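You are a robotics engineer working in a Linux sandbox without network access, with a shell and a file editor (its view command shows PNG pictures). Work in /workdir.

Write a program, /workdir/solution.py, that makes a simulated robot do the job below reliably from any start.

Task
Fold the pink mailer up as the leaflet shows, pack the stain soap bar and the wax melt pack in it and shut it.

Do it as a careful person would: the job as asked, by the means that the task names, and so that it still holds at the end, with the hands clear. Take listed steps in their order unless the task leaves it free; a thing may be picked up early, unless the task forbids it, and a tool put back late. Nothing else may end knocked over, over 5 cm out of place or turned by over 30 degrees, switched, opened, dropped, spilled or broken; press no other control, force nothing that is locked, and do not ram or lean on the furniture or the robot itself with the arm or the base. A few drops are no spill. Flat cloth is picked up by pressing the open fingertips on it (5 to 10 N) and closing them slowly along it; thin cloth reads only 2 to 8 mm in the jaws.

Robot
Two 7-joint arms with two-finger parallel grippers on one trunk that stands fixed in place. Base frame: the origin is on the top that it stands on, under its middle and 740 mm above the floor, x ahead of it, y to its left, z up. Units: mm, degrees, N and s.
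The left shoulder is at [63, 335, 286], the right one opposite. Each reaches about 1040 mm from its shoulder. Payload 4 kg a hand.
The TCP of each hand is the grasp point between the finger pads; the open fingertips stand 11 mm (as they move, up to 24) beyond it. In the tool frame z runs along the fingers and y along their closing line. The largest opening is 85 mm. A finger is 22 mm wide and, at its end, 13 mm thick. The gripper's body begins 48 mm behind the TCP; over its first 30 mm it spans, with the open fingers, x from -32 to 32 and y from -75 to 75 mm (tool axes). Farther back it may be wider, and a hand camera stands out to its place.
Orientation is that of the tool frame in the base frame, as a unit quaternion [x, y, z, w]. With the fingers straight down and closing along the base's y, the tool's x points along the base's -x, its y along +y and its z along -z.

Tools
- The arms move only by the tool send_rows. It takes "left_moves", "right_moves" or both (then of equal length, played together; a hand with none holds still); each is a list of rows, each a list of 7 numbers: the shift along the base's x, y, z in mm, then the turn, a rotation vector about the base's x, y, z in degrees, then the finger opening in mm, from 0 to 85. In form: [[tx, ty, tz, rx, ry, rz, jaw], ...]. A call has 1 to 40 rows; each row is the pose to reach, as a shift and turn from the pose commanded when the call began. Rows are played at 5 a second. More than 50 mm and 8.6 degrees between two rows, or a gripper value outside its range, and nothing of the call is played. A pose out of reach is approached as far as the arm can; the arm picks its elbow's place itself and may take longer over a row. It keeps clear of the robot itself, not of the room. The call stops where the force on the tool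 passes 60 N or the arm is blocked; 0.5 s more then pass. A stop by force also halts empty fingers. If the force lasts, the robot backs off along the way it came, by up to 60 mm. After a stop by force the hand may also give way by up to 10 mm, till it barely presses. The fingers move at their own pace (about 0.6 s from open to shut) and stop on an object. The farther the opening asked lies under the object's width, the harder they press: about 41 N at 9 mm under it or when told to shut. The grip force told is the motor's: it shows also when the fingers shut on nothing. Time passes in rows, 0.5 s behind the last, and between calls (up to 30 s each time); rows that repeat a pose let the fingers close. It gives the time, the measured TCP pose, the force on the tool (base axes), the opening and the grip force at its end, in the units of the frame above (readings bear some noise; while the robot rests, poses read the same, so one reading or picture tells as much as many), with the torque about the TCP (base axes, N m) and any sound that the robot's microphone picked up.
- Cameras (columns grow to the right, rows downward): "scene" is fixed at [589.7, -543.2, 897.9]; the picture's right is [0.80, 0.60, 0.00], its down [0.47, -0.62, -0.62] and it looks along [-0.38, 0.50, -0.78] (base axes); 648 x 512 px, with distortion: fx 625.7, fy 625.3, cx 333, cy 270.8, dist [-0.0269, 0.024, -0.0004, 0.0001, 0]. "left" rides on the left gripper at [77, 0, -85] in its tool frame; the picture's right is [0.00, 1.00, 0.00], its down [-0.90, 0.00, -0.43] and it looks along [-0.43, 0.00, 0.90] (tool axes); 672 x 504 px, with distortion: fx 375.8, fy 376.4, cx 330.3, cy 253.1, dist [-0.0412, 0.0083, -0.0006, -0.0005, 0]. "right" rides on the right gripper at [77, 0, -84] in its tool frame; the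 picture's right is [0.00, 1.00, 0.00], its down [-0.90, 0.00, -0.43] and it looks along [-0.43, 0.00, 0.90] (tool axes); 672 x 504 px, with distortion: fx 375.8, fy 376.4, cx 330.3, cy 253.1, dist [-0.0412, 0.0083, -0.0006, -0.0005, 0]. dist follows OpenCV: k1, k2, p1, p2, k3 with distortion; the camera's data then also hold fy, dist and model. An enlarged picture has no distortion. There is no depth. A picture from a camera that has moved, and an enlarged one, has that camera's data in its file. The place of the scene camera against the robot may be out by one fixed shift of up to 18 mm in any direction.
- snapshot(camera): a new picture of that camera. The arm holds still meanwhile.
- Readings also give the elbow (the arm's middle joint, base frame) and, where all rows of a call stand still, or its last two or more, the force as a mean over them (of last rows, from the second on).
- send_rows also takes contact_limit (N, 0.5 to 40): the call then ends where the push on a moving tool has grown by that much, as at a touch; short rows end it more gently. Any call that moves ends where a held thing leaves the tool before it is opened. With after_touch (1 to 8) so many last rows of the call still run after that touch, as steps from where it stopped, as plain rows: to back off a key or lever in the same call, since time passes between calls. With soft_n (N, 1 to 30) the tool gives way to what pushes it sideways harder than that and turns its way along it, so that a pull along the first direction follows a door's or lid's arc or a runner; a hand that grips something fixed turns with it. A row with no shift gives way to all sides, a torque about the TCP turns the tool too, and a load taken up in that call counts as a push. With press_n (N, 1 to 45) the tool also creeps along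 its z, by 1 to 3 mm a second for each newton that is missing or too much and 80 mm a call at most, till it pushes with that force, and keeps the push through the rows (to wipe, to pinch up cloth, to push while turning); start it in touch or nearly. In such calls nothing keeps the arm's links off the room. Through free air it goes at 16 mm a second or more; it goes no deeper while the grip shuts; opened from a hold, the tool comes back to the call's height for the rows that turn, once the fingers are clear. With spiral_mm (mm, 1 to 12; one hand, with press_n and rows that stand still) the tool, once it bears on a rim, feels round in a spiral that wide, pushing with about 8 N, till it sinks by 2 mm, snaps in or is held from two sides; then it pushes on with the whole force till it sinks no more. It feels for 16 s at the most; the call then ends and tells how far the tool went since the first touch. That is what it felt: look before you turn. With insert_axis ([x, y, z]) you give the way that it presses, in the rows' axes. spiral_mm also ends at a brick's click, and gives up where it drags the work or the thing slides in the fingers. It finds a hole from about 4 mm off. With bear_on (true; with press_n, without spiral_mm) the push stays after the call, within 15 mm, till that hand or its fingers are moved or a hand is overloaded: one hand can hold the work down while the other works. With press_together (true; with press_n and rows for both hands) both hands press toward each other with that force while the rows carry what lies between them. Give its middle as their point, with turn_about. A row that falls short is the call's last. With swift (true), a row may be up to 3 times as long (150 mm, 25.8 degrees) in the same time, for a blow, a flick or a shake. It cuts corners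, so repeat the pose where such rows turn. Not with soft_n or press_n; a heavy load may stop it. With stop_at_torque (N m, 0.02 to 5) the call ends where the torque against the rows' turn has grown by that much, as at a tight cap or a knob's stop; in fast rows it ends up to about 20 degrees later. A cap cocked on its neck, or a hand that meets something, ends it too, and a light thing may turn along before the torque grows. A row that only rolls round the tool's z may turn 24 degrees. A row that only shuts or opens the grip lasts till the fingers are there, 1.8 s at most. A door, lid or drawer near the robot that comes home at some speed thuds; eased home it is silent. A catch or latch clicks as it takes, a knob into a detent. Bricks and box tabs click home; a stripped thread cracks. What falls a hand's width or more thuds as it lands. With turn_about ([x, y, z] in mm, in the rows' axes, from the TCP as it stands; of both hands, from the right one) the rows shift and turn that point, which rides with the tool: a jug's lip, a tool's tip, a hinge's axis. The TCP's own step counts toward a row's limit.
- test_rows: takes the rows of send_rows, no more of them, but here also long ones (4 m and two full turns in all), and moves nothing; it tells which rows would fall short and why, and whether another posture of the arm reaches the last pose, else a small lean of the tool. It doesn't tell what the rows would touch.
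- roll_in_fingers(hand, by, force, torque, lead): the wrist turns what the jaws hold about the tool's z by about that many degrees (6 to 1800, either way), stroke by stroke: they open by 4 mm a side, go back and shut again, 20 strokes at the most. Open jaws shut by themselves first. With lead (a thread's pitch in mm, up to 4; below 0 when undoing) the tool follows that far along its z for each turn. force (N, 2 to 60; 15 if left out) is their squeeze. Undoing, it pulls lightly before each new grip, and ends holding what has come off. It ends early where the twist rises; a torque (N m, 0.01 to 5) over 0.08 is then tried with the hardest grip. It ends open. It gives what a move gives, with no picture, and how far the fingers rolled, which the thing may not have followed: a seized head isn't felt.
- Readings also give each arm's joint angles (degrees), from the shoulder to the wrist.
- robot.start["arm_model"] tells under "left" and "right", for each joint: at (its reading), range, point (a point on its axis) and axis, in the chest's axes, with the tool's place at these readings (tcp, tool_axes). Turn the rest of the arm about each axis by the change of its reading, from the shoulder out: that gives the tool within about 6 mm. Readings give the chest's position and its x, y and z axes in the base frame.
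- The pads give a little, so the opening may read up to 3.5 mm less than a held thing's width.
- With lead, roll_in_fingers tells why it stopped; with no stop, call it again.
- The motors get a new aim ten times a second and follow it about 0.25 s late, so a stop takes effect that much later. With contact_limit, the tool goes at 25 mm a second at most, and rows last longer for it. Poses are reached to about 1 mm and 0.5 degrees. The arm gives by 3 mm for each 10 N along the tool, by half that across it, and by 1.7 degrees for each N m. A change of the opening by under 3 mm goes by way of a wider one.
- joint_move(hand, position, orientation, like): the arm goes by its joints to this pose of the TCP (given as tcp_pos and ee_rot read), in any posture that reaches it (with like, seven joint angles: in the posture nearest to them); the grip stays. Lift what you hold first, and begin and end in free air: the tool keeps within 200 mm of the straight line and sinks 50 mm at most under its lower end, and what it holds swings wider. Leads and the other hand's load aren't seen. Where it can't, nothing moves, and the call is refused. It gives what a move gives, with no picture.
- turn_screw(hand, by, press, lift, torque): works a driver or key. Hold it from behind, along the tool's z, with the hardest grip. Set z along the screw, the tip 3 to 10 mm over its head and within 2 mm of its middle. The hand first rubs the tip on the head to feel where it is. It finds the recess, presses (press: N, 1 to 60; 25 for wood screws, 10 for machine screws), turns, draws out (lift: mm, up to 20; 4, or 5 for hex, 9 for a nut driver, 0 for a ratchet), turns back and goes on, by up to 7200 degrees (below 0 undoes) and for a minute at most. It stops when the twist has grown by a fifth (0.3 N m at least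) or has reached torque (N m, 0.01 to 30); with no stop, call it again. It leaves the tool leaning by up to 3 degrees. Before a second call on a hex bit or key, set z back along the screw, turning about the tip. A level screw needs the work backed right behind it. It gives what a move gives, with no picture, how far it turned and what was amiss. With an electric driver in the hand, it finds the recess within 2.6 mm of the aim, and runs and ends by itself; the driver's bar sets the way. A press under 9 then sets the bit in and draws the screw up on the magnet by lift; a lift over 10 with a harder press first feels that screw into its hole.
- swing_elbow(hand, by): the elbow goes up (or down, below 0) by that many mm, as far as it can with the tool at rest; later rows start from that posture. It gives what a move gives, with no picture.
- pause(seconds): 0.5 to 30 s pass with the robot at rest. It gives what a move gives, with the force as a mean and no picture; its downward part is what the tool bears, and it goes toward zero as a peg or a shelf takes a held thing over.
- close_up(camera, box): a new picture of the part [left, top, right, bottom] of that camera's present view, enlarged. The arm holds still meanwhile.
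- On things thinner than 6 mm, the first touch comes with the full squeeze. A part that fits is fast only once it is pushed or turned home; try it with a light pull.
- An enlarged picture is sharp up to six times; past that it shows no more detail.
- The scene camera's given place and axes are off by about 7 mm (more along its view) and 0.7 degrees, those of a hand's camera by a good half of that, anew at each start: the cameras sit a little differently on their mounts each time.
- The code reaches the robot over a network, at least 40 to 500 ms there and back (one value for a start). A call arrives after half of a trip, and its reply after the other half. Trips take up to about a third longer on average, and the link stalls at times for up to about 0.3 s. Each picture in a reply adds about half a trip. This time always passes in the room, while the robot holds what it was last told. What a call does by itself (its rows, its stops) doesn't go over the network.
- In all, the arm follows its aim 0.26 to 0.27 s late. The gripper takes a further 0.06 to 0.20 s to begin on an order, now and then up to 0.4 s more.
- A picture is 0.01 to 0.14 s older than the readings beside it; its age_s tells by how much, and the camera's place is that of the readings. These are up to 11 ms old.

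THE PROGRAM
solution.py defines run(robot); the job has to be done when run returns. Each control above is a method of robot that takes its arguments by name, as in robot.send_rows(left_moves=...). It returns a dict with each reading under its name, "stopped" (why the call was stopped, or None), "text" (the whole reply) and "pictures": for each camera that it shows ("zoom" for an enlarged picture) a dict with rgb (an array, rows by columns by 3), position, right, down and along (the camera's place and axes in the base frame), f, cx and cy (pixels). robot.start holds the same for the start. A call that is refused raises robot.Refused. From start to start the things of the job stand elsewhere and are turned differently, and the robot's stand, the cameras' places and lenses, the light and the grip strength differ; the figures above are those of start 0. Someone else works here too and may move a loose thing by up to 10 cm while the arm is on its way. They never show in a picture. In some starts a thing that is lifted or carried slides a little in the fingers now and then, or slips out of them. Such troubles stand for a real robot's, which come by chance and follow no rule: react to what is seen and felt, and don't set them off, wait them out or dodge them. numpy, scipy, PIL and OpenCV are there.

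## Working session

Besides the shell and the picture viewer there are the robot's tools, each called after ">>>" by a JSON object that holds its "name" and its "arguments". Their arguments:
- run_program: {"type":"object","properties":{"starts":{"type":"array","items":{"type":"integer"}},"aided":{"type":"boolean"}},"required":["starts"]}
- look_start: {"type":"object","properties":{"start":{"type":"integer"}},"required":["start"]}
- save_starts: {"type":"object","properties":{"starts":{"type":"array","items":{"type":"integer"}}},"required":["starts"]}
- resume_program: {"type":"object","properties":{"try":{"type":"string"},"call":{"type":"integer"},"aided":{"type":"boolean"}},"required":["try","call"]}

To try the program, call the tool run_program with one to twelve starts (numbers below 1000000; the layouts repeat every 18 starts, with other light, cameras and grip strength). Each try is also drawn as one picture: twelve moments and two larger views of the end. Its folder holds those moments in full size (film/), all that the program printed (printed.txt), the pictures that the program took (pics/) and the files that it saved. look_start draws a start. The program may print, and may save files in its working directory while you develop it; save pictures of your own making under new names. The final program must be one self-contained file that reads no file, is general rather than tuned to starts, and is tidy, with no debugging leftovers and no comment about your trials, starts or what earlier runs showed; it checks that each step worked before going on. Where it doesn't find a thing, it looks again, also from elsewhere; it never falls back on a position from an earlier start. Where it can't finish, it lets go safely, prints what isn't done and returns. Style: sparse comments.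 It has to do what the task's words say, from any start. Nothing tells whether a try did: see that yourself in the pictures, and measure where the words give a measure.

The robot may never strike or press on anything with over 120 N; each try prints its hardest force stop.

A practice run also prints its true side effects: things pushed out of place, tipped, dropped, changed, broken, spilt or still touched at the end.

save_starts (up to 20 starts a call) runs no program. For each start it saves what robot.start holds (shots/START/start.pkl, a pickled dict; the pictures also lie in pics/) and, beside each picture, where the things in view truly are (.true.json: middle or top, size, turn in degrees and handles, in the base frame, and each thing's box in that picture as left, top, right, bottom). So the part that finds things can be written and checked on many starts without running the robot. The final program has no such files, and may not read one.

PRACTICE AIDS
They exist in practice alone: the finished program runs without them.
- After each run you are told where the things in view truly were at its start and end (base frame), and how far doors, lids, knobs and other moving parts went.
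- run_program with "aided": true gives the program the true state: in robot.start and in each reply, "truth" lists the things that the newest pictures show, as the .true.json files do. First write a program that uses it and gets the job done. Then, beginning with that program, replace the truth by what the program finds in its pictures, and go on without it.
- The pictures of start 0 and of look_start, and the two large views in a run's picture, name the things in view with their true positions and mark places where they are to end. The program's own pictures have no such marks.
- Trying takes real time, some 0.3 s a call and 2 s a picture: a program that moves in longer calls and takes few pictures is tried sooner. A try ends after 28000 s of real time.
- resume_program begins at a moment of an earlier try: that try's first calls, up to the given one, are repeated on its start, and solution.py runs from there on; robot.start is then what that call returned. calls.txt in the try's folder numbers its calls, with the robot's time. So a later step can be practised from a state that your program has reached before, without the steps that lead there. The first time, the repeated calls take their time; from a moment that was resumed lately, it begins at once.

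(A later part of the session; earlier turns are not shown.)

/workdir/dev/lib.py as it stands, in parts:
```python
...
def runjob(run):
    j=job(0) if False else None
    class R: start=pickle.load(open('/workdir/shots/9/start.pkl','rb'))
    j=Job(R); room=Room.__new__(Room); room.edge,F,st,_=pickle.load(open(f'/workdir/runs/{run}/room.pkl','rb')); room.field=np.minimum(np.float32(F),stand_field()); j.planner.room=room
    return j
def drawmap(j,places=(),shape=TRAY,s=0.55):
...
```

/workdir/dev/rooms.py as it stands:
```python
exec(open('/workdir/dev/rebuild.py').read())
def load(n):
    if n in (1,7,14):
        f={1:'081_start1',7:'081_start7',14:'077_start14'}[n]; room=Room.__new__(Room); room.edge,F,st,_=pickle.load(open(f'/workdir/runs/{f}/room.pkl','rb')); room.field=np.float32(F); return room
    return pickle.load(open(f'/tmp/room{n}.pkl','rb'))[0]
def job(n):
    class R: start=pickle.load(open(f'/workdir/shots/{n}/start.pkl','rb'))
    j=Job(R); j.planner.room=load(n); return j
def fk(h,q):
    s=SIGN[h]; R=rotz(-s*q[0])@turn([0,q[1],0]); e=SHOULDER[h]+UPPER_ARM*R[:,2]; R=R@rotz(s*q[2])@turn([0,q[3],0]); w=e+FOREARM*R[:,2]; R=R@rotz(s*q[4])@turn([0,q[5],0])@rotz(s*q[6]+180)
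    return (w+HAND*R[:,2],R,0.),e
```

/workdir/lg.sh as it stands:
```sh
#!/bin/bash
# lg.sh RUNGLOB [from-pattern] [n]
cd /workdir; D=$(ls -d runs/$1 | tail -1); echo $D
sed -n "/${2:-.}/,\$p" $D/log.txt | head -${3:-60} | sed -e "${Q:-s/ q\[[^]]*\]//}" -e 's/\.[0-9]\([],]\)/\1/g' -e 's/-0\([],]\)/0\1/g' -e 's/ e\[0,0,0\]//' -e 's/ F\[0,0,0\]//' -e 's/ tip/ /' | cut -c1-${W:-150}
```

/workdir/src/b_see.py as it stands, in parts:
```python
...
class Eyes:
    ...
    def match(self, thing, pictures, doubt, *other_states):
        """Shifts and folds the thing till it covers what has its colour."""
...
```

View /workdir/runs/087_start43/film.png

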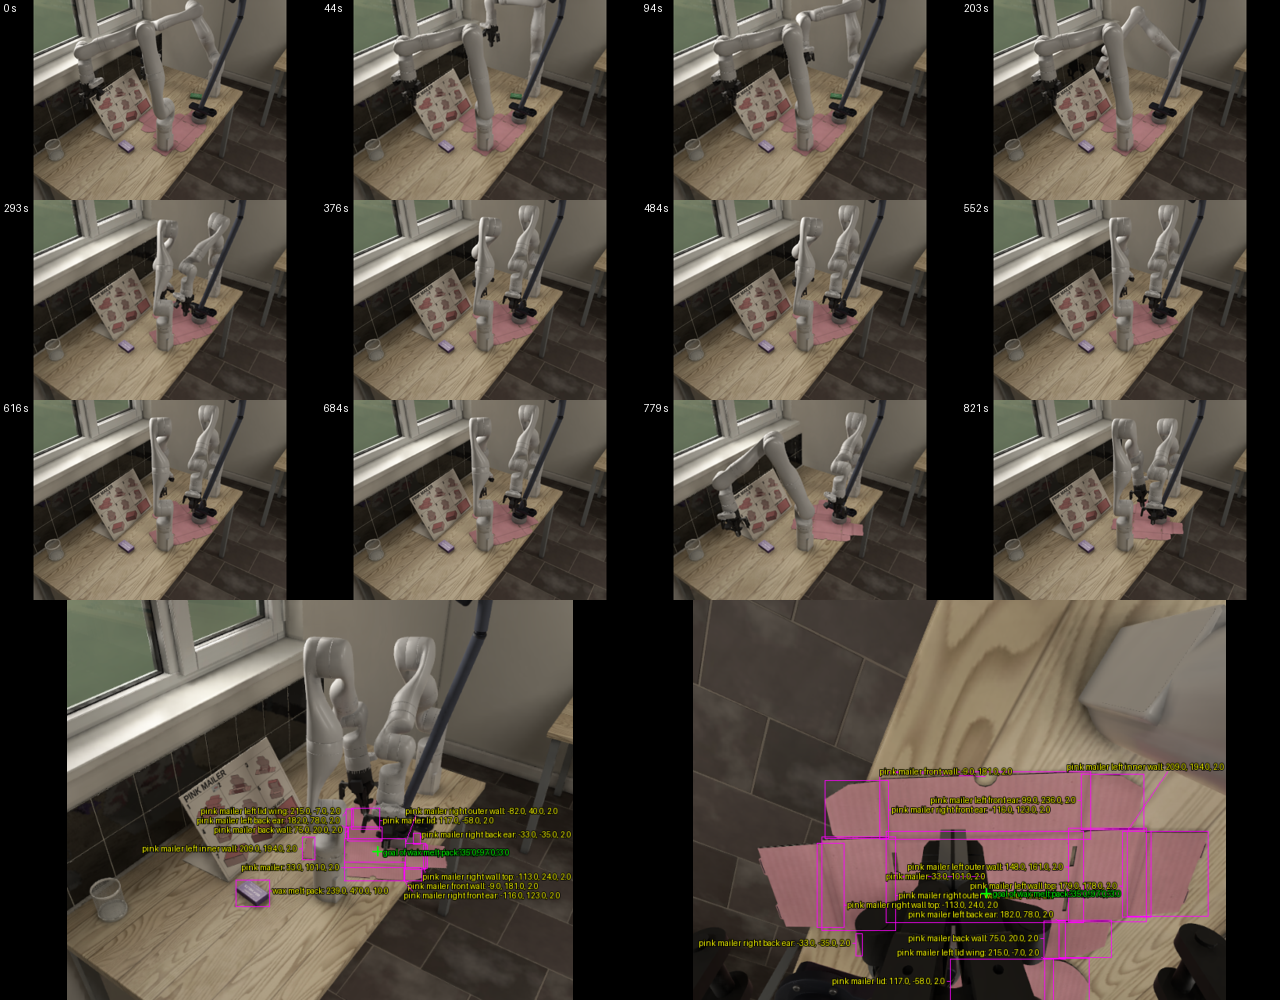

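```bash
cd /workdir; cat src/a_core.py; Q="s/XX//" ./lg.sh 087_start43 "== #344" 36 | grep -v "out of reach" | cut -c1-120
```

```text
"""Folds the pink mailer, packs the soap bar and the wax melts in it and shuts it."""
import re
from contextlib import suppress
from functools import cache
from itertools import product

import cv2
import numpy as np
from scipy import ndimage
from scipy.spatial import cKDTree
from scipy.spatial.transform import Rotation

HANDS = ("left", "right")
SIGN, OTHER = {"left": 1, "right": -1}, {"left": "right", "right": "left"}
SHOULDER = {h: np.array([62.0, 332.0 * SIGN[h], 286.0]) for h in HANDS}
UPPER_ARM, FOREARM, HAND = 420.8, 314.4, 309.5
NEAREST, FARTHEST = 245, 710
UP = np.array([0.0, 0.0, 1.0])


class Failed(Exception):
    pass


def require(condition, otherwise):
    if not condition:
        raise Failed(otherwise)


# ---------------------------------------------------------------- geometry
# A pose is (position, rotation, opening). Most functions also take arrays of them.

def wrap(a):
    return (a + 180.0) % 360.0 - 180.0


def cos(a):
    return np.cos(np.radians(a))


def sin(a):
    return np.sin(np.radians(a))


def acos(x):
    return np.degrees(np.arccos(np.clip(x, -1, 1)))


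def norm(v):
    return np.linalg.norm(v, axis=-1)


def vec(*parts):
    return np.stack(np.broadcast_arrays(*parts), -1).astype(float)


def bearing(v):
    v = np.asarray(v)
    return np.degrees(np.arctan2(v[..., 1], v[..., 0]))


def apply(R, v):
    return np.einsum("...ij,...j->...i", R, v)


def inverse(R):
    return np.swapaxes(R, -1, -2)


def turn(vector):
    v = np.radians(vector)
    K, half_turns = np.cross(np.eye(3), v[..., None, :]), norm(v)[..., None, None] / np.pi
    return np.eye(3) + np.sinc(half_turns) * K + np.sinc(half_turns / 2) ** 2 / 2 * K @ K


def turn_of(matrix):
    return Rotation.from_matrix(matrix).as_rotvec(degrees=True)


def rotz(a):
    return turn(vec(0, 0, a))


def tip_depth(jaw):
    """How far the fingertips stand beyond the TCP at this opening."""
    return 11 + 0.942 * (np.sqrt(57.15 ** 2 - (jaw / 2 - 5) ** 2) - 43.13)


def orient(heading, lean=(0, 0)):
    """A hand pointing down, its camera toward heading, its wrist leaning by lean (degrees along x and y)."""
    return turn(vec(-lean[1], lean[0], 0)) @ rotz(heading) @ np.diag([1.0, -1.0, -1.0])


def heading_and_lean(R):
    up = -R[:, 2]
    lean = up[:2] * acos(up[2]) / max(norm(up[:2]), 1e-9)
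    return -bearing(orient(0, lean).T @ R[:, 0]), lean


def tip(x, y, z, heading=-90, lean=(0, 0), jaw=0, shift=(0, 0)):
    """The pose that puts the middle between the fingertips, or the spot shift away from it, at this point."""
    spot = apply(turn(vec(-lean[1], lean[0], 0)), vec(*shift, -tip_depth(jaw)))
    p, R = np.broadcast_arrays((vec(x, y, z) - spot)[..., None], orient(heading, lean))
    return p[..., 0], R, jaw


def raised(pose, by):
    return pose[0] + vec(0, 0, by), pose[1], pose[2]


def opened(pose, jaw):
    return pose[0], pose[1], jaw


def swung(pose, point, vector):
    R = turn(vector)
    return point + apply(R, pose[0] - point), R @ pose[1], pose[2]


def stacked(poses):
    return tuple(np.array(part, float) for part in zip(*poses))


def unstacked(poses):
    return list(zip(poses[0], poses[1], np.broadcast_to(poses[2], len(poses[0]))))


def columns(points):
    """The coordinates of many points one by one, each with a further axis to spread along."""
    return np.moveaxis(np.asarray(points, float), -1, 0)[..., None]


def grid(*ranges):
    return np.array(list(product(*ranges)), float)


def search(cost, starts, spread, rounds=12, count=60, tries=1):
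    """A point where cost, which takes many points at once, is low, and its cost. It sets out from the best of the starts."""
    def descend(best, least):
        for scale in np.geomspace(1, 0.08, rounds):
            steps = scale * np.asarray(spread) * chance.normal(size=(count, len(best))) * (chance.random((count, len(best))) < share)
            steps = np.cumsum(steps[np.argsort(cost(best + steps))[:4]], 0)
            costs = cost(best + steps)
            if costs.min() < least:
                best, least = best + steps[costs.argmin()], costs.min()
        return best, least

    chance, starts = np.random.default_rng(0), np.atleast_2d(starts).astype(float)
    share = max(0.3, 2 / max(np.count_nonzero(spread), 1))
    firsts = np.concatenate([cost(starts[k:k + 200]) for k in range(0, len(starts), 200)])
    return min((descend(starts[k], firsts[k]) for k in firsts.argsort()[:tries]), key=lambda found: found[1])


class Frame:
    """A place on the table. For the mailer u runs along its floor and v toward its lid."""

    def __init__(self, x, y, yaw):
        self.origin, self.yaw, self.axes = vec(x, y, 0), yaw, rotz(yaw)

    def world(self, points):
        return apply(self.axes, points) + self.origin

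    def local(self, points):
        return apply(inverse(self.axes), points - self.origin)

    def place(self, pose, side=1):
        """A pose given in this frame, in the base frame; side -1 mirrors it from +u to -u."""
        return self.world(pose[0] * [side, 1, 1]), self.axes * [side, 1, 1] @ pose[1] * [1, side, 1], pose[2]

    def seen_from(self, pose, side=1):
        return self.local(pose[0]) * [side, 1, 1], inverse(self.axes * [side, 1, 1]) @ pose[1] * [1, side, 1], pose[2]


# ---------------------------------------------------------------- the robot's body
# Bodies are covered with balls: (centres, radii).

def wrist(hand, pose):
    return pose[0] - HAND * pose[1][..., 2] - SHOULDER[hand]


def posture(hand, pose):
    """The joint angles of this pose with the elbow straight up."""
    def corner(a, b, c):
        return acos((a * a + b * b - c * c) / (2 * a * b))

    w, s = wrist(hand, pose), SIGN[hand]
    q2, q4 = acos(w[..., 2] / norm(w)) - corner(UPPER_ARM, norm(w), FOREARM), 180 - corner(UPPER_ARM, FOREARM, norm(w))
    M = inverse(rotz(bearing(w)) @ turn(vec(0, q2 + q4, 0))) @ pose[1]
    way = np.where(M[..., 0, 2] > -np.abs(M[..., 1, 2]), 1, -1)
    q5, q6 = bearing(way[..., None] * M[..., 2]), way * acos(M[..., 2, 2])
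    q7 = bearing(-apply(inverse(rotz(q5) @ turn(vec(0, q6, 0))), M[..., 0]))
    return vec(-s * bearing(w), q2, 0, q4, s * q5, q6, s * q7)


def pose_at(hand, q, jaw):
    p, R = SHOULDER[hand], np.eye(3)
    for length, roll, bend in ((UPPER_ARM, -q[..., 0], q[..., 1]), (FOREARM, q[..., 2], q[..., 3]), (HAND, q[..., 4], q[..., 5])):
        R = R @ rotz(SIGN[hand] * roll) @ turn(vec(0, bend, 0))
        p = p + length * R[..., 2]
    return p, R @ rotz(180 + SIGN[hand] * q[..., 6]), jaw


def rod(a, b, radius, count):
    a, b = np.asarray(a, float)[..., None, :], np.asarray(b, float)[..., None, :]
    return a + (b - a) * np.linspace(0, 1, count)[:, None], np.full(count, float(radius))


def joined(*bodies):
    return np.concatenate([body[0] for body in bodies], -2), np.concatenate([body[1] for body in bodies])


def hand_balls(pose):
    p, R, jaw = pose
    depth = tip_depth(jaw)
    balls = [(0, s * y, z, r) for s in (1, -1)
             for y, z, r in ((jaw / 2 + 6, depth - 10, 13), (jaw / 2 + 12, depth - 38, 20), (jaw / 6 + 42, -60, 26))]
    balls += [(0, 0, -85, 48), (-45, 0, -96, 28), (77, 0, -87, 28), (63, 25, -137, 28), (63, -25, -137, 28)]
    balls += [(0, 0, z, 48) for z in (-140, -195, -250, -310)]
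    centres = np.stack(np.broadcast_arrays(*[vec(*ball[:3]) for ball in balls]), -2)
    return p[..., None, :] + centres @ inverse(R), np.array([ball[3] for ball in balls], float)


def upright_elbow(hand, pose):
    q2, way = posture(hand, pose)[..., 1], bearing(wrist(hand, pose))
    return SHOULDER[hand] + UPPER_ARM * vec(sin(q2) * cos(way), sin(q2) * sin(way), cos(q2))


def arm_balls(hand, pose, elbow=None):
    """The hand and its arm, the shoulder last."""
    elbow = upright_elbow(hand, pose) if elbow is None else elbow
    return joined(hand_balls(pose), rod(SHOULDER[hand] + wrist(hand, pose), elbow, 48, 6), rod(elbow, SHOULDER[hand], 50, 8))


STAND = joined(rod((-8, -12, 70), (-180, 5, 800), 22, 26), rod((0, 0, 10), (0, 0, 40), 55, 2), rod((35, -15, 90), (-85, -15, 90), 32, 5),
               *[rod(SHOULDER[h] * [1, 1, low], SHOULDER[h], radius, 8) for h in HANDS for low, radius in ((0, 50), (0.8, 62))])


def gap(a, b):
    """The least distance between each of the bodies a and the body b."""
    points, least = np.float32(a[0]).reshape(-1, 3), np.full(a[0].shape[:-1], 1e3)
    for radius in np.unique(b[1]):
        distance = cKDTree(b[0][b[1] == radius]).query(points, distance_upper_bound=radius + 120)[0]
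        least = np.minimum(least, distance.reshape(least.shape) - radius)
    return (least - a[1]).min(-1)


def between(a, b):
    """The least distance between the bodies a and b, pair by pair."""
    return (norm(a[0][..., None, :] - b[0][..., None, :, :]) - a[1][:, None] - b[1]).min((-1, -2))


def thinned(body, spacing=18):
    """One body made of all the balls of many, without those that nearly coincide."""
    centres, radii = body[0].reshape(-1, 3), np.broadcast_to(body[1], body[0].shape[:-1]).ravel()
    keep = np.unique(np.c_[centres / np.maximum(spacing, radii * 0.6)[:, None], radii].round(), axis=0, return_index=True)[1]
    return centres[keep], radii[keep]


def reachable(hand, pose):
    """The pose, leaning by up to five degrees about its fingertips where the wrist would be too near or too far."""
    w, along = wrist(hand, pose), pose[1][..., 2]
    axis, missing = np.cross(w / norm(w)[..., None], along) + 1e-9, np.clip(norm(w), NEAREST, FARTHEST) - norm(w)
    angle = np.clip(np.degrees(missing / (HAND + 20) / norm(axis)), -5, 5)
    return swung(pose, pose[0] + along * tip_depth(np.asarray(pose[2]))[..., None], axis * (angle / norm(axis))[..., None])


def leeway(hand, pose):
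    """Roughly how many mm this pose lies within what the arm can reach."""
    d, q = norm(wrist(hand, pose)), np.abs(posture(hand, pose))
    d = np.minimum(d - NEAREST, FARTHEST - d)
    return np.minimum.reduce([13 + d / 2, 13 + 3 * d, 2 * (160 - q[..., 0]), 2 * (172 - q[..., 6]), 3 * (116 - q[..., 5])])


# ---------------------------------------------------------------- moving

class Arms:
    """Moves of the two hands through poses in the base frame."""

    def __init__(self, robot):
        self.robot, self.state = robot, robot.start
        self.aim = {h: opened(self.pose(h), float(round(self.pose(h)[2]))) for h in HANDS}
        self.heard = ""

    def call(self, name, **args):
        reply = getattr(self.robot, name)(**args)
        if "left_tcp_pos" in reply:
            self.state = reply
        self.heard += " ".join(re.findall(r"heard:.*", reply["text"]))
        return reply

    def pose(self, hand):
        R = Rotation.from_quat(self.state[hand + "_ee_rot"]).as_matrix()
        return np.array(self.state[hand + "_tcp_pos"], float), R, float(np.clip(self.state[hand + "_grip_width"], 0, 85))

    def force(self, hand):
        return np.array(self.state.get(hand + "_mean force", self.state[hand + "_wrist_force"]), float)

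    def rows(self, paths, step, rest=0):
        rows = {}
        for hand, poses in paths.items():
            rows[hand], (p0, R0, _) = [], self.aim[hand]
            for p1, R1, jaw in poses:
                twist = turn_of(R1 @ R0.T)
                n = int(np.ceil(max(norm(p1 - p0) / step, norm(twist) / 8.4, 1) - 1e-6))
                rows[hand] += [(p0 + (p1 - p0) * k / n, turn(twist * k / n) @ R0, jaw) for k in range(1, n + 1)]
                p0, R0 = p1, R1
        count = max(map(len, rows.values())) + rest
        return {h: r + r[-1:] * (count - len(r)) for h, r in rows.items()}

    def relative(self, hand, rows):
        p0, R0, _ = self.aim[hand]
        return [[*map(float, p - p0), *map(float, turn_of(R @ R0.T)), float(jaw)] for p, R, jaw in rows]

    def go(self, paths, step=25.0, rest=0, carrying=False, **options):
        """Plays the paths (hand: poses); gives why they were cut short, or None."""
        rows, restarts = self.rows(paths, step, rest), 0
        while any(rows.values()):
            reply = self.call("send_rows", **{h + "_moves": self.relative(h, r[:40]) for h, r in rows.items()}, **options)
            short = [float(x) for pair in re.findall(r"short by ([\d.]+) mm and ([\d.]+) deg", reply["text"]) for x in pair]
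            trouble = reply["stopped"] or ("out of reach" if max(short, default=0) > 5 else None)
            for h, r in rows.items():
                astray = norm(self.force(h)) < 3 and norm(self.pose(h)[0] - r[:40][-1][0]) > 7
                unsure = trouble or astray or "press_n" in options or h + " hand out of reach" in reply["text"]
                self.aim[h] = opened(self.pose(h), r[:40][-1][2]) if unsure else r[:40][-1]
            if reply["stopped"]:
                self.aim = {h: opened(self.pose(h), self.aim[h][2]) for h in HANDS}
            row = re.search(r"stopped in row (\d+)", reply["text"])
            if not trouble:
                rows = self.rows({h: r[40:] for h, r in rows.items()}, step + 1)
            elif row and "left the tool" in reply["text"] and not carrying and restarts < 6:
                # Card that springs away from a finger is reported as a lost hold.
                rows, restarts = self.rows({h: r[int(row[1]) - 1:] for h, r in rows.items()}, step + 1), restarts + 1
            else:
                return trouble
        return None

    def body(self, hand):
        return arm_balls(hand, self.pose(hand), np.array(self.state[hand + "_elbow"], float))

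    def joints(self, hand):
        return np.array(self.state[hand + "_joint angles"], float)

    def take_posture(self, hand, joints):
        p, R, _ = self.aim[hand]
        with suppress(self.robot.Refused):
            reply = self.call("joint_move", hand=hand, position=p.tolist(), orientation=Rotation.from_matrix(R).as_quat().tolist(), like=joints.tolist())
            require(not reply["stopped"], f"the {hand} arm was stopped")
runs/087_start43
  == #344 pink [31,105,206] q0.99 s0.5 err[0,1] -0.2 tilt0 
   route l True spare 68 38 40 rows 15 top 125 cpu 0.3
   route r False spare 24 -75 46 rows 23 top 304 cpu 1.2
   route r False spare 25 -72 55 rows 34 top 303 cpu 1.2
   route r False spare 25 -73 13 rows 35 top 303 cpu 1.2
   route r False spare 25 -73 13 rows 35 top 303 cpu 1.1
   route l True spare 24 24 35 rows 47 top 257 cpu 0.6
   route l True spare 24 24 35 rows 47 top 257 cpu 0.6
#345 t754 l [-167,210,229] e[0,1,-3] w0.0 q[31,21,-34,95,10,69,54] 
   elbow l t756 [54, 17, -3, 96, -1, 69, 65] 
#347 t760 l [-392,15,232] w0.0 q[33,13,27,104,-6,72,21] 
   elbow l t762 [12, 12, 1, 103, 0, 72, 15] 
#349 t765 l [-501,-290,233] w0.0 q[-14,18,32,97,-5,72,-32] 
   elbow l t767 [-36, 17, 2, 96, 4, 71, -42] 
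#351 t771 l [-389,-673,233] e[0,-1,0] w0.0 q[-71,37,31,67,-18,81,-90] 
   elbow l t773 [-85, 35, 4, 67, -2, 78, -102] 
#353 t774 l [-389,-672,150] w0.0 q[-85,39,3,76,-2,66,-102] 
   route l True spare 35 35 60 rows 35 top 195 cpu 0.3
#354 t776 r [50,-80,153] e[0,-1,2] w0.0 q[104,32,3,87,-1,61,-34] 
#355 t779 l [-456,-338,172] F[0,0,-1] w0.0 q[-56,21,-16,105,13,63,-85] 
   elbow l t780 [-47, 20, -3, 105, 9, 62, -80] 
#357 t783 l [-338,-61,173] w0.0 q[-20,15,-29,116,6,65,-53] 
   elbow l t785 [5, 12, 1, 117, 0, 65, -43] 
#359 t788 l [-109,50,172] w0.0 q[28,9,-28,123,-7,58,-12] 
   elbow l t790 [51, 7, -3, 124, -11, 59, -7] 
#361 t792 l [-23,26,64] e[-1,0,0] w0.0 q[63,21,-12,137,-16,29,12] 
#362 t794 r [30,-160,80] e[0,-1,0] w0.0 q[98,48,-10,73,8,60,7] 
  == #365 pink [28,107,206] q0.97 s0.5 err[0,-2] 0.0 tilt0 
#366 t797 l [-22,24,16] e[-1,1,1] w0.0 q[63,31,-14,140,-17,16,14] 
#367 t799 l [-21,23,4] e[0,0,9] F[-3,-1,24] w0.0 q[62,34,-15,141,-17,12,14] 
#368 t800 l [-21,23,4] e[0,0,9] F[-3,-2,33] w0.0 q[62,34,-15,141,-17,12,15] 
#369 t802 l [-22,23,3] e[1,7,0] F[5,6,35] w0.0 q[60,34,-16,142,-17,10,15] 
  == #372 pink [28,107,206] q0.97 s0.5 err[0,-2] 0.1 tilt0 
#373 t804 r [31,-145,16] e[0,-2,1] w0.0 q[97,51,-9,79,10,50,7] 
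#374 t806 r [31,-133,0] e[0,-4,3] F[0,-4,2] w0.0 q[97,51,-8,83,9,46,8] 
#375 t809 r [28,-136,14] e[0,-13,-3] w0.0 q[96,49,-9,86,9,44,8] 
```

```bash
cd /workdir; Q="s/XX//" ./lg.sh 087_start35 "raise_front \[\] 101" 120 | grep -B7 -A3 "stopped" | cut -c1-120;  grep -E "== .*pink|######" runs/087_start35/log.txt | sed -n '3,18p' | cut -c1-70; cat dev/lib.py
```

```text
#142 t358 r [35,95,101] w0.0 q[52,18,-31,129,16,36,124] 
   elbow r t360 [74, 16, -4, 129, 2, 35, 139] 
#144 t368 r [62,90,12] w0.0 q[108,36,48,140,-63,30,-58] 
#145 t370 l [-60,239,2] e[0,0,6] F[-2,0,18] w0.2 q[61,30,0,144,-3,5,-52] 
#145 t370 r [62,90,2] e[0,0,6] F[0,-1,21] w0.0 q[106,38,45,140,-68,28,-53] 
#146 t372 l [-63,237,3] e[17,50,6] F[1,0,0] w0.2 q[65,30,2,144,-8,5,-57] 
#146 t372 r [62,90,3] e[-18,6,6] F[0,0,1] w0.0 q[100,36,41,142,-70,25,-33] 
    ['stopped in row 7 (left hand): the force on the tool passed its limit at 60 N (the readings are from after the stop
#147 t374 l [-64,238,107] w0.2 q[71,9,8,137,-2,34,-62] 
#147 t374 r [62,89,108] e[0,-1,0] w0.0 q[126,20,71,136,-31,42,-69] 
  == #150 pink [37,-98,314] q0.98 s0.4 err[0,0] -0.0 tilt0 
--
   elbow r t393 [70, 11, 0, 134, -2, 34, -105] 
#154 t394 r [37,63,97] w0.0 q[77,12,-1,136,0,32,-118] 
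#155 t397 r [0,-1,12] e[0,0,-1] w0.0 q[89,28,-8,145,29,8,-172] 
#156 t399 l [59,239,3] e[0,0,6] F[-3,1,18] w0.2 q[61,35,5,123,-8,22,-49] 
#156 t399 r [-1,0,3] e[0,0,6] F[0,0,24] w0.0 q[91,30,-6,145,30,6,-172] 
#157 t400 l [57,238,3] e[40,-85,6] F[0,0,1] w0.2 q[60,35,4,124,-8,21,-49] 
#157 t400 r [-1,1,3] e[-39,-76,6] w0.0 q[88,30,-7,145,31,6,-169] 
    ['stopped in row 5 (right hand): the force on the tool passed its limit at 60 N (the readings are from after the sto
#158 t402 l [58,239,108] w0.2 q[62,21,7,118,-5,41,-52] 
#158 t402 r [0,1,108] w0.0 q[70,10,-27,137,7,34,-146] 
  == #161 pink [42,-98,314] q0.97 s0.4 err[0,-1] 0.3 tilt0 
###### clear wax melt pack 82
###### raise_front [] 101
  == #117 pink [57,-138,294] q0.99 s0.4 err[0.9,-0.6] -0.1 tilt0 
  == #125 pink [55,-122,305] q0.99 s0.4 err[0.5,-0.9] 0.2 tilt0 
  == #138 pink [29,-79,309] q0.95 s0.5 err[2.4,-0.2] 0.5 tilt0 
  == #150 pink [37,-98,314] q0.98 s0.4 err[-0.1,-0.9] -0.0 tilt0 
  == #161 pink [42,-98,314] q0.97 s0.4 err[0.6,-1.3] 0.3 tilt0 
  == #171 pink [43,-99,315] q0.99 s0.3 err[-0.1,-1.2] 0.1 tilt0 
  == #181 pink [41,-105,320] q0.99 s0.3 err[0.8,-1.4] -0.0 tilt0 
  == #193 pink [65,-102,329] q0.99 s0.3 err[-0.2,-1.0] 0.2 tilt0 
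  == #203 pink [64,-102,328] q0.97 s0.4 err[-0.4,-2.2] 0.1 tilt0 
  == #212 pink [64,-102,328] q0.99 s0.4 err[-0.4,-2.1] 0.1 tilt0 
  == #224 pink [65,-102,328] q0.88 s0.5 err[0.7,-1.4] -0.1 tilt0 F=59/
###### raise_back [] 224
  == #230 pink [68,-103,328] q0.98 s0.5 err[1.9,-1.0] 0.1 tilt0 F=88/8
  == #235 pink [303,192,474] q0.99 s0.9 err[-2.9,1.5] 0.2 tilt0 
exec(open('/workdir/dev/rooms.py').read())
def desc(p):
    h,l=heading_and_lean(p[1]); t=p[0]+p[1][:,2]*tip_depth(p[2]); return f"{t.round().astype(int).tolist()}h{h:.0f}l{l.round().astype(int).tolist()}".replace(' ','')
def show(j,st,steps):
    P=j.planner
    for step in steps:
        lead=j.leader(step,st); print('  ',step,j.roles([st],step).ravel().round())
        for leading,poses,hold in STAGES[step]:
            a=lead if leading else lead.other; hb=arm_balls(a.other.name,Frame(*st).place(hold,a.other.side))
            for hand,p in [(a,p) for p in poses]+[(a.other,hold)]:
                w=reachable(hand.name,Frame(*st).place(p,hand.side)); b=arm_balls(hand.name,w); room=P.room.clearance((b[0][:-3],b[1][:-3])); lw=leeway(hand.name,w)
                g=between((b[0][8:-2:2],b[1][8:-2:2]),(hb[0][8:-2:2],hb[1][8:-2:2])) if hand is a else 99
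                if min(room,lw,g)<10: q=posture(hand.name,w); print('     ',hand.name[0],desc(p),f'room {room:.0f} lee {lw:.0f} gap {g:.0f} d{norm(wrist(hand.name,w)):.0f} q7 {q[6]:.0f}')
def runjob(run):
    j=job(0) if False else None
    class R: start=pickle.load(open('/workdir/shots/9/start.pkl','rb'))
    j=Job(R); room=Room.__new__(Room); room.edge,F,st,_=pickle.load(open(f'/workdir/runs/{run}/room.pkl','rb')); room.field=np.minimum(np.float32(F),stand_field()); j.planner.room=room
    return j
def drawmap(j,places=(),shape=TRAY,s=0.55):
    r=j.planner.room; ys=np.arange(800,-800,-1/s); xs=np.arange(900,-300,-1/s); X,Y=np.meshgrid(xs,ys,indexing='ij')
    im=np.full(X.shape+(3,),60,np.uint8); im[r.support(vec(X,Y,0))>0]=(200,180,140)
    for z,c in ((50,(150,150,255)),(150,(90,90,230)),(250,(30,30,160))):
        im[r.clearance((vec(X,Y,z)[...,None,:],np.zeros(1)))<0]=c
    px=lambda p:(int((800-p[1])*s),int((900-p[0])*s))
    for g in range(-800,900,200): cv2.line(im,px((g,-800)),px((g,800)),(120,120,120)); cv2.line(im,px((-300,g)),px((900,g)),(120,120,120))
    for pl in places:
        for p in Frame(*pl).world(j.card(shape)[0]): cv2.circle(im,px(p),1,(255,0,120),-1)
    return im
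```

```bash
cd /workdir; cat > /tmp/m.py <<'E'
exec(open('/workdir/dev/lib.py').read())
ims=[]
for run in ('087_start43','087_start35','087_start37','087_start24'):
    j=runjob(run); st=pickle.load(open(f'/workdir/runs/{run}/room.pkl','rb'))[2]
    ims.append(drawmap(j,[st[0][:3]],{},0.45))
cv2.imwrite('/tmp/v.png',np.vstack([np.hstack(ims[:2]),np.hstack(ims[2:])])[...,::-1])
E
python3 /tmp/m.py
```

```text
(no output)
```

View /tmp/v.png

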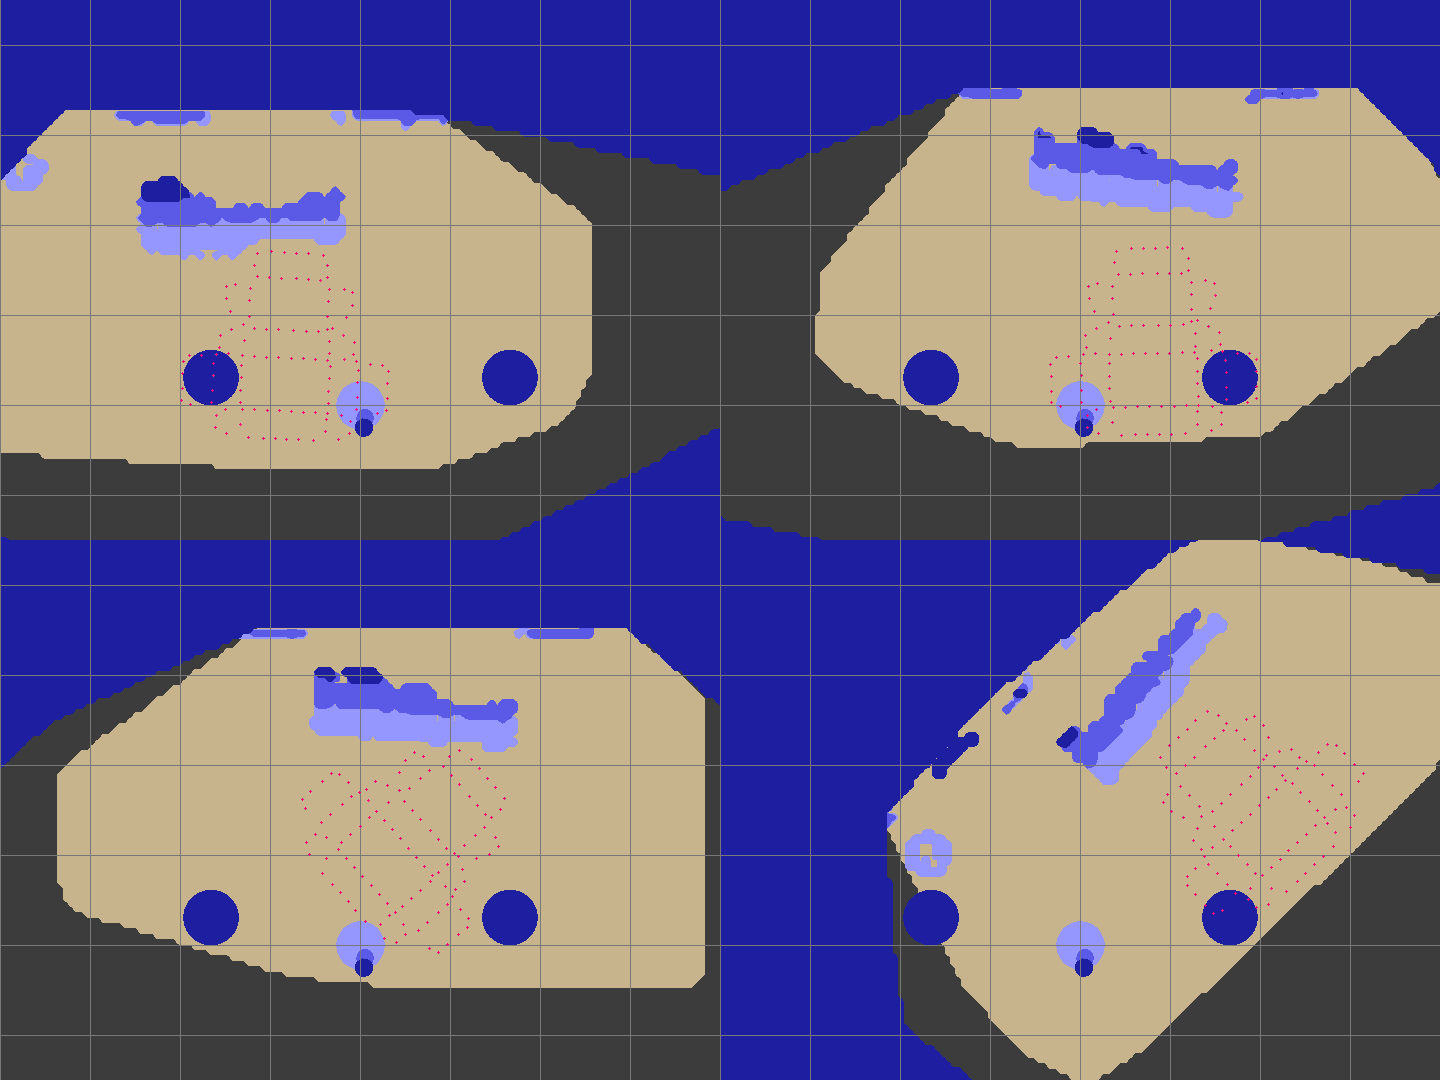

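```bash
cd /workdir; Q="s/XX//" W=170 ./lg.sh 087_start37 "second_side \['right'\] 388" 92 | sed -n '22,92p'
```

```text
#407 t830 r [-194,-25,120] w0.0 q[54,22,9,116,-24,44,-42] 
  == #410 pink [288,193,76] q0.99 s0.5 err[-1,0] 0.1 tilt0 lfe=89/91 lbe=89/91
#411 t836 r [-250,0,14] w0.0 q[51,33,-6,127,2,22,18] 
#412 t839 r [-240,0,0] e[-5,0,3] F[-11,-1,13] w0.0 q[53,36,-5,125,2,21,17] 
#413 t841 r [-237,0,19] e[-7,0,0] F[-10,-3,2] w0.0 q[53,33,-6,124,2,26,17] li=9 lt=9 lo=-0
#414 t843 r [-216,0,49] e[-4,0,2] F[-9,-1,9] w0.0 q[53,30,-7,119,1,32,16] li=46
#415 t844 r [-246,0,60] F[0,0,-1] w0.0 q[51,26,-8,124,1,31,18] li=19 lt=0
#416 t846 r [-246,0,1] w0.0 q[52,35,-6,127,2,20,17] 
#417 t849 r [-175,0,26] e[-1,0,0] F[-2,0,1] w0.0 q[55,36,-6,113,2,32,14] li=92 lt=11
#418 t851 r [-229,-1,91] e[-1,0,0] w0.0 q[50,23,-9,120,1,38,17] li=45 lt=1
   route r True spare 56 21 21 rows 14 top 114 cpu 0.7
#419 t856 r [-183,0,12] F[0,0,-1] w69.9 q[72,38,14,117,-19,27,-57] 
#420 t859 r [-168,1,7] e[0,0,1] F[0,0,3] w2.8 q[73,38,15,115,-19,29,-58] li=83 lt=7
#421 t863 r [-122,1,72] F[-2,2,1] w2.8 q[64,27,6,122,-29,16,-47] li=4 lt=-4 lo=72
#422 t865 r [-122,0,72] F[-1,0,1] w10.0 q[64,27,5,123,-29,15,-46] li=15 lt=-2 lo=68
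#423 t866 r [-117,1,59] F[-1,0,0] w10.0 q[63,29,3,122,-30,13,-46] 
#424 t872 r [-117,0,59] w3.2 q[63,29,3,122,-30,13,-46] li=2 lo=72
#425 t876 r [-161,0,7] e[-1,0,0] F[-2,0,3] w3.2 q[74,39,17,113,-21,31,-56] li=7 lt=79 lo=4
#426 t878 r [-161,0,8] e[-3,0,2] F[-6,0,7] w3.6 q[79,57,24,80,-13,74,-68] li=17 lt=99
#427 t880 r [-162,0,7] F[-1,0,0] w3.2 q[75,39,18,114,-22,30,-55] li=14 lt=73 lo=3
#428 t883 r [-135,0,56] e[-1,0,1] F[-4,-1,5] w3.2 q[78,36,22,106,-19,42,-60] li=5 lt=31 lo=55
#429 t885 r [-99,0,68] e[-1,0,-1] F[0,-1,-3] w3.2 q[79,38,22,99,-18,47,-62] li=3 lt=-2 lo=89
#430 t887 r [-99,1,70] F[-1,0,-1] w25.3 q[79,38,22,98,-18,48,-62] li=14 lt=19 lo=78
#431 t890 r [-215,0,135] w55.2 q[58,11,12,133,-40,26,-26] li=22 lt=26
#432 t892 l [37,6,37] e[-3,1,-12] w0.0 q[17,35,-1,120,-4,47,-1] 
   route l True spare 39 21 21 rows 4 top 116 cpu 0.6
#433 t894 l [95,0,81] F[1,0,0] w0.0 q[7,32,0,114,-3,59,10] lo=42
#434 t896 l [95,1,70] e[0,0,7] F[0,0,21] w0.0 q[7,33,0,115,-3,57,10] 
#435 t897 l [95,1,70] e[0,0,7] F[0,2,24] w0.0 q[7,33,0,115,-3,57,10] 
  == #438 pink [287,192,76] q0.93 s0.5 err[-1,0] 0.1 tilt0 lo=44/42 lt=28/26 li=19/22
#439 t903 r [-214,-1,59] w55.2 q[32,31,-3,145,-112,31,64] 
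#440 t906 r [-80,-1,71] F[-1,0,0] w55.2 q[43,34,-10,128,-120,20,54] lt=39 li=35 lo=87
#441 t910 r [-85,0,16] F[1,0,1] w31.5 q[35,56,-51,97,-128,-54,59] li=72 lo=88 lt=84
#442 t913 r [-95,0,17] F[0,0,2] w9.5 q[35,55,-51,98,-128,-54,59] li=111 lt=69
#443 t916 r [-95,0,17] e[0,0,10] F[-6,0,21] w9.5 q[35,55,-51,98,-128,-54,59] 
#444 t917 r [-95,0,17] e[0,0,15] F[-7,0,31] w9.5 q[35,55,-51,98,-128,-54,59] 
#445 t919 r [-96,0,7] w26.1 q[35,56,-50,99,-127,-52,58] li=104 rbe=90
#446 t920 r [-95,1,86] F[-1,0,0] w26.1 q[32,49,-56,96,-134,-61,63] li=64 lt=37 lbe=88 lfe=88 lo=51
  == #449 pink [287,191,76] q0.93 s0.5 err[-1,0] 0.2 tilt0 lfe=91/88 lbe=67/88 lo=50/51 lt=92/37 li=91/64
LETGO 449 a side sprang open ['second_side', 'lock_side', 'require']
#450 t924 l [95,0,70] F[0,2,25] w0.0 q[7,33,0,115,-3,57,10] 
#451 t926 l [98,-13,97] e[0,0,-8] F[-1,0,0] w0.0 q[7,32,0,110,-3,64,10] 
#452 t927 r [-96,2,87] w46.3 q[32,49,-56,96,-134,-61,63] 
#453 t929 r [-96,2,126] w46.3 q[31,46,-58,93,-138,-66,66] 
  == #456 pink [290,192,75] q0.87 s0.5 err[-1,0] 0.2 tilt0 F=88 B=86 lo=50
###### second_side ['right'] 456
#457 t933 r [-86,1,132] e[0,1,0] w46.3 q[32,27,-42,125,-99,-19,24] 
   elbow r t939 [63, 21, -2, 126, -2, 3, -76] 
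#459 t941 r [-216,0,134] w54.8 q[26,13,-26,133,-20,20,-48] 
   route l True spare 23 19 19 rows 3 top 119 cpu 0.9
#460 t944 l [94,2,80] w0.0 q[7,32,0,114,-3,60,10] 
#461 t946 l [94,1,70] e[0,0,7] F[0,0,21] w0.0 q[7,34,0,114,-3,58,10] 
#462 t947 l [94,1,70] e[0,0,7] F[0,1,24] w0.0 q[7,34,0,114,-3,58,10] 
  == #465 pink [291,193,76] q0.92 s0.5 err[0,0] 0.3 tilt0 lo=51/51 lt=33/37 li=66/64
#466 t951 r [-212,-2,59] F[0,1,0] w54.8 q[-3,45,-53,143,-23,-13,-24] 
#467 t955 r [-77,0,71] F[-1,0,0] w55.1 q[18,44,-46,127,-30,-11,-30] lo=88
#468 t959 r [-84,0,17] F[-1,1,1] w32.0 q[76,44,18,98,-20,42,-62] li=94 lt=62
#469 t962 r [-96,0,17] F[-2,0,1] w9.1 q[76,43,18,100,-19,40,-62] li=112 lo=90 lt=68
#470 t964 r [-96,0,17] e[0,0,9] F[-8,2,21] w9.1 q[76,43,18,100,-19,41,-62] lfe=90
#471 t966 r [-95,0,16] e[0,0,14] F[-12,2,31] w9.1 q[76,43,18,100,-19,41,-62] 
#472 t968 r [-95,0,8] F[1,0,0] w26.5 q[76,44,18,100,-20,39,-62] li=104 lt=66
#473 t970 r [-95,1,85] w26.5 q[78,36,21,97,-16,50,-65] li=66 lt=37 lo=52
  == #476 pink [290,191,76] q0.96 s0.6 err[-2,0] 0.3 tilt0 lfe=89/88 lbe=80/88 lo=54/52 lt=32/37 li=72/66
LETGO 476 a side sprang open ['second_side', 'lock_side', 'require']
#477 t973 l [94,1,70] F[0,1,24] w0.0 q[7,34,0,114,-3,58,10] 
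#478 t975 l [98,-15,97] e[0,0,-8] w0.0 q[7,32,0,110,-3,64,10] 
#479 t976 r [-95,1,87] w46.1 q[78,36,21,97,-16,50,-65] 
#480 t978 r [-95,2,127] w46.1 q[79,33,22,94,-14,56,-66] 
  == #483 pink [291,193,75] q0.96 s0.5 err[0,0] 0.4 tilt0 F=88 B=86 lo=53
###### second_side ['right'] 483
#484 t983 r [-154,-16,130] e[0,-1,-1] F[0,0,-1] w55.4 q[70,22,18,114,-20,39,-53] 
```

```bash
cd /workdir; python3 - <<'E'
import glob,re
for d in sorted(glob.glob('runs/08[5-7]_*')):
    L=open(d+'/log.txt').read().split('\n'); st={}
    for i,l in enumerate(L):
        m=re.match(r'#(\d+) t\d+ (\w) tip\[(-?\d+),(-?\d+),(-?\d+)\] e\[(.*?)\] F\[(.*?)\] w([\d.]+) q\[(.*?)\](.*)',l)
        if not m: continue
        for k,v in re.findall(r'(\w+)=(-?\d+)',m[10]): st[k]=int(v)
        u,z,w=int(m[3]),int(m[5]),float(m[8]); s='r' if u>0 else 'l'; q=m[9].split(',')
        ang=f"{st.get(s+'t')}/{st.get(s+'i')}"
        if 50<w<56 and 205<abs(u)<222 and 55<z<64: row=f"{d[5:]:12s}{m[2]} pre {ang}"; n=1
        elif 'row' in globals() and row:
            row+=f" | u{abs(u)} v{m[4]} z{z} w{w:.0f} {ang}"+(f" q6 {q[5]}" if n==2 else ""); n+=1
            if n==4: print(row, 'click' if any('click' in x for x in L[i-1:i+5]) else 'NO'); row=None
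E
```

```text
085_start1  l pre 25/24 | u76 v-1 z72 w56 36/35 | u84 v-1 z16 w33 68/87 q6 11 | u95 v-1 z16 w9 68/112 NO
085_start6  l pre 43/8 | u127 v-4 z71 w55 61/20 | u146 v-2 z18 w33 57/19 q6 66 | u160 v-3 z17 w3 71/6 NO
085_start6  l pre 48/10 | u104 v1 z71 w56 88/34 | u154 v2 z16 w33 54/17 q6 77 | u161 v2 z16 w4 63/14 NO
085_start9  l pre 30/19 | u79 v-1 z71 w56 42/32 | u83 v0 z17 w34 83/70 q6 28 | u95 v0 z17 w9 71/109 click
085_start9  r pre 25/23 | u81 v0 z72 w55 39/37 | u86 v0 z18 w34 75/81 q6 25 | u95 v1 z17 w9 69/111 click
086_start18 l pre 44/4 | u76 v-3 z71 w56 54/15 | u84 v-2 z17 w33 97/57 q6 29 | u95 v-2 z18 w9 71/109 click
086_start18 r pre 42/9 | u81 v-2 z71 w55 53/20 | u84 v0 z18 w36 94/58 q6 25 | u95 v0 z18 w9 71/109 click
086_start23 l pre 24/22 | u76 v-1 z72 w56 36/35 | u83 v-1 z17 w33 77/77 q6 27 | u95 v-1 z18 w9 70/110 click
086_start23 r pre 24/24 | u80 v-2 z71 w56 38/38 | u86 v0 z17 w33 75/82 q6 25 | u95 v0 z17 w9 70/110 click
086_start28 l pre 23/24 | u77 v-1 z73 w56 35/37 | u83 v-1 z19 w34 80/72 q6 27 | u95 v-2 z18 w9 70/110 click
086_start28 r pre 26/23 | u82 v-2 z70 w56 40/38 | u88 v0 z16 w33 84/74 q6 24 | u95 v-1 z17 w9 70/110 click
086_start31 l pre 42/8 | u76 v-3 z70 w56 51/18 | u83 v-2 z17 w34 95/57 q6 30 | u92 v-2 z18 w17 76/96 NO
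086_start31 r pre 41/49 | u80 v0 z71 w56 41/49 | u86 v1 z17 w33 71/85 q6 23 | u95 v1 z17 w9 71/110 click
086_start34 l pre 44/4 | u75 v-4 z73 w56 53/14 | u84 v-2 z18 w33 95/58 q6 28 | u95 v-2 z20 w9 72/108 click
086_start34 r pre 25/24 | u79 v-3 z71 w56 38/37 | u84 v0 z18 w34 82/72 q6 26 | u95 v0 z18 w9 70/110 NO
086_start39 l pre 40/6 | u76 v-2 z71 w56 52/18 | u84 v-1 z18 w33 98/55 q6 29 | u95 v-2 z19 w9 72/108 click
086_start39 r pre 31/19 | u79 v-2 z71 w55 43/31 | u83 v0 z17 w34 86/67 q6 24 | u95 v0 z18 w9 70/110 click
086_start43 l pre 25/21 | u76 v1 z70 w55 38/33 | u84 v6 z17 w32 89/66 q6 -63 | u95 v6 z18 w9 70/110 NO
086_start48 l pre 24/23 | u75 v-1 z72 w56 36/35 | u85 v-1 z18 w33 83/72 q6 27 | u95 v0 z18 w9 70/110 click
086_start48 r pre 25/23 | u80 v0 z70 w56 39/37 | u85 v1 z17 w34 84/71 q6 24 | u95 v1 z18 w9 71/109 click
087_start22 l pre 42/9 | u80 v0 z71 w56 53/20 | u85 v2 z16 w32 98/57 q6 27 | u95 v2 z18 w9 71/109 click
087_start22 r pre 35/17 | u80 v-1 z71 w55 46/28 | u85 v0 z17 w33 89/65 q6 25 | u95 v0 z18 w9 70/110 click
087_start26 l pre 39/9 | u78 v-2 z70 w56 51/20 | u83 v-1 z17 w34 95/57 q6 27 | u95 v-1 z18 w9 70/110 click
087_start26 r pre 33/18 | u79 v-2 z71 w55 44/30 | u84 v-2 z18 w33 87/67 q6 25 | u95 v-1 z18 w9 70/110 click
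087_start29 l pre 26/24 | u76 v0 z70 w56 37/35 | u83 v1 z19 w36 82/69 q6 24 | u95 v2 z18 w9 69/111 NO
087_start29 r pre 25/23 | u80 v0 z71 w55 39/36 | u85 v2 z18 w34 80/75 q6 30 | u95 v2 z18 w9 70/110 NO
087_start33 l pre 30/17 | u78 v1 z71 w55 43/29 | u84 v2 z16 w33 90/64 q6 27 | u95 v2 z17 w9 71/109 click
087_start33 r pre 26/24 | u79 v1 z71 w55 38/36 | u85 v3 z17 w33 82/74 q6 26 | u95 v2 z17 w9 69/111 click
087_start35 l pre 24/23 | u78 v0 z72 w56 36/36 | u84 v1 z18 w33 81/73 q6 14 | u95 v1 z18 w9 70/110 click
087_start35 r pre 31/19 | u82 v2 z72 w55 44/32 | u87 v3 z17 w34 87/70 q6 45 | u95 v3 z17 w9 70/110 NO
087_start37 l pre 26/21 | u78 v-2 z71 w55 39/34 | u84 v-1 z18 w34 84/70 q6 14 | u95 v-1 z18 w9 69/111 click
087_start37 r pre 26/22 | u80 v-1 z71 w55 39/35 | u85 v0 z16 w32 84/72 q6 -54 | u95 v0 z17 w10 69/111 NO
087_start37 r pre 37/64 | u77 v0 z71 w55 37/64 | u84 v0 z17 w32 62/94 q6 42 | u96 v0 z17 w9 68/112 NO
087_start37 r pre 37/66 | u80 v-1 z71 w55 37/66 | u84 v0 z17 w33 62/93 q6 43 | u95 v0 z16 w9 69/111 NO
087_start48 l pre 26/21 | u76 v0 z72 w56 37/33 | u84 v0 z17 w33 81/73 q6 26 | u95 v0 z18 w9 72/109 NO
087_start48 r pre 30/22 | u82 v0 z72 w56 42/34 | u87 v1 z17 w33 82/75 q6 24 | u95 v1 z17 w9 70/110 click
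```

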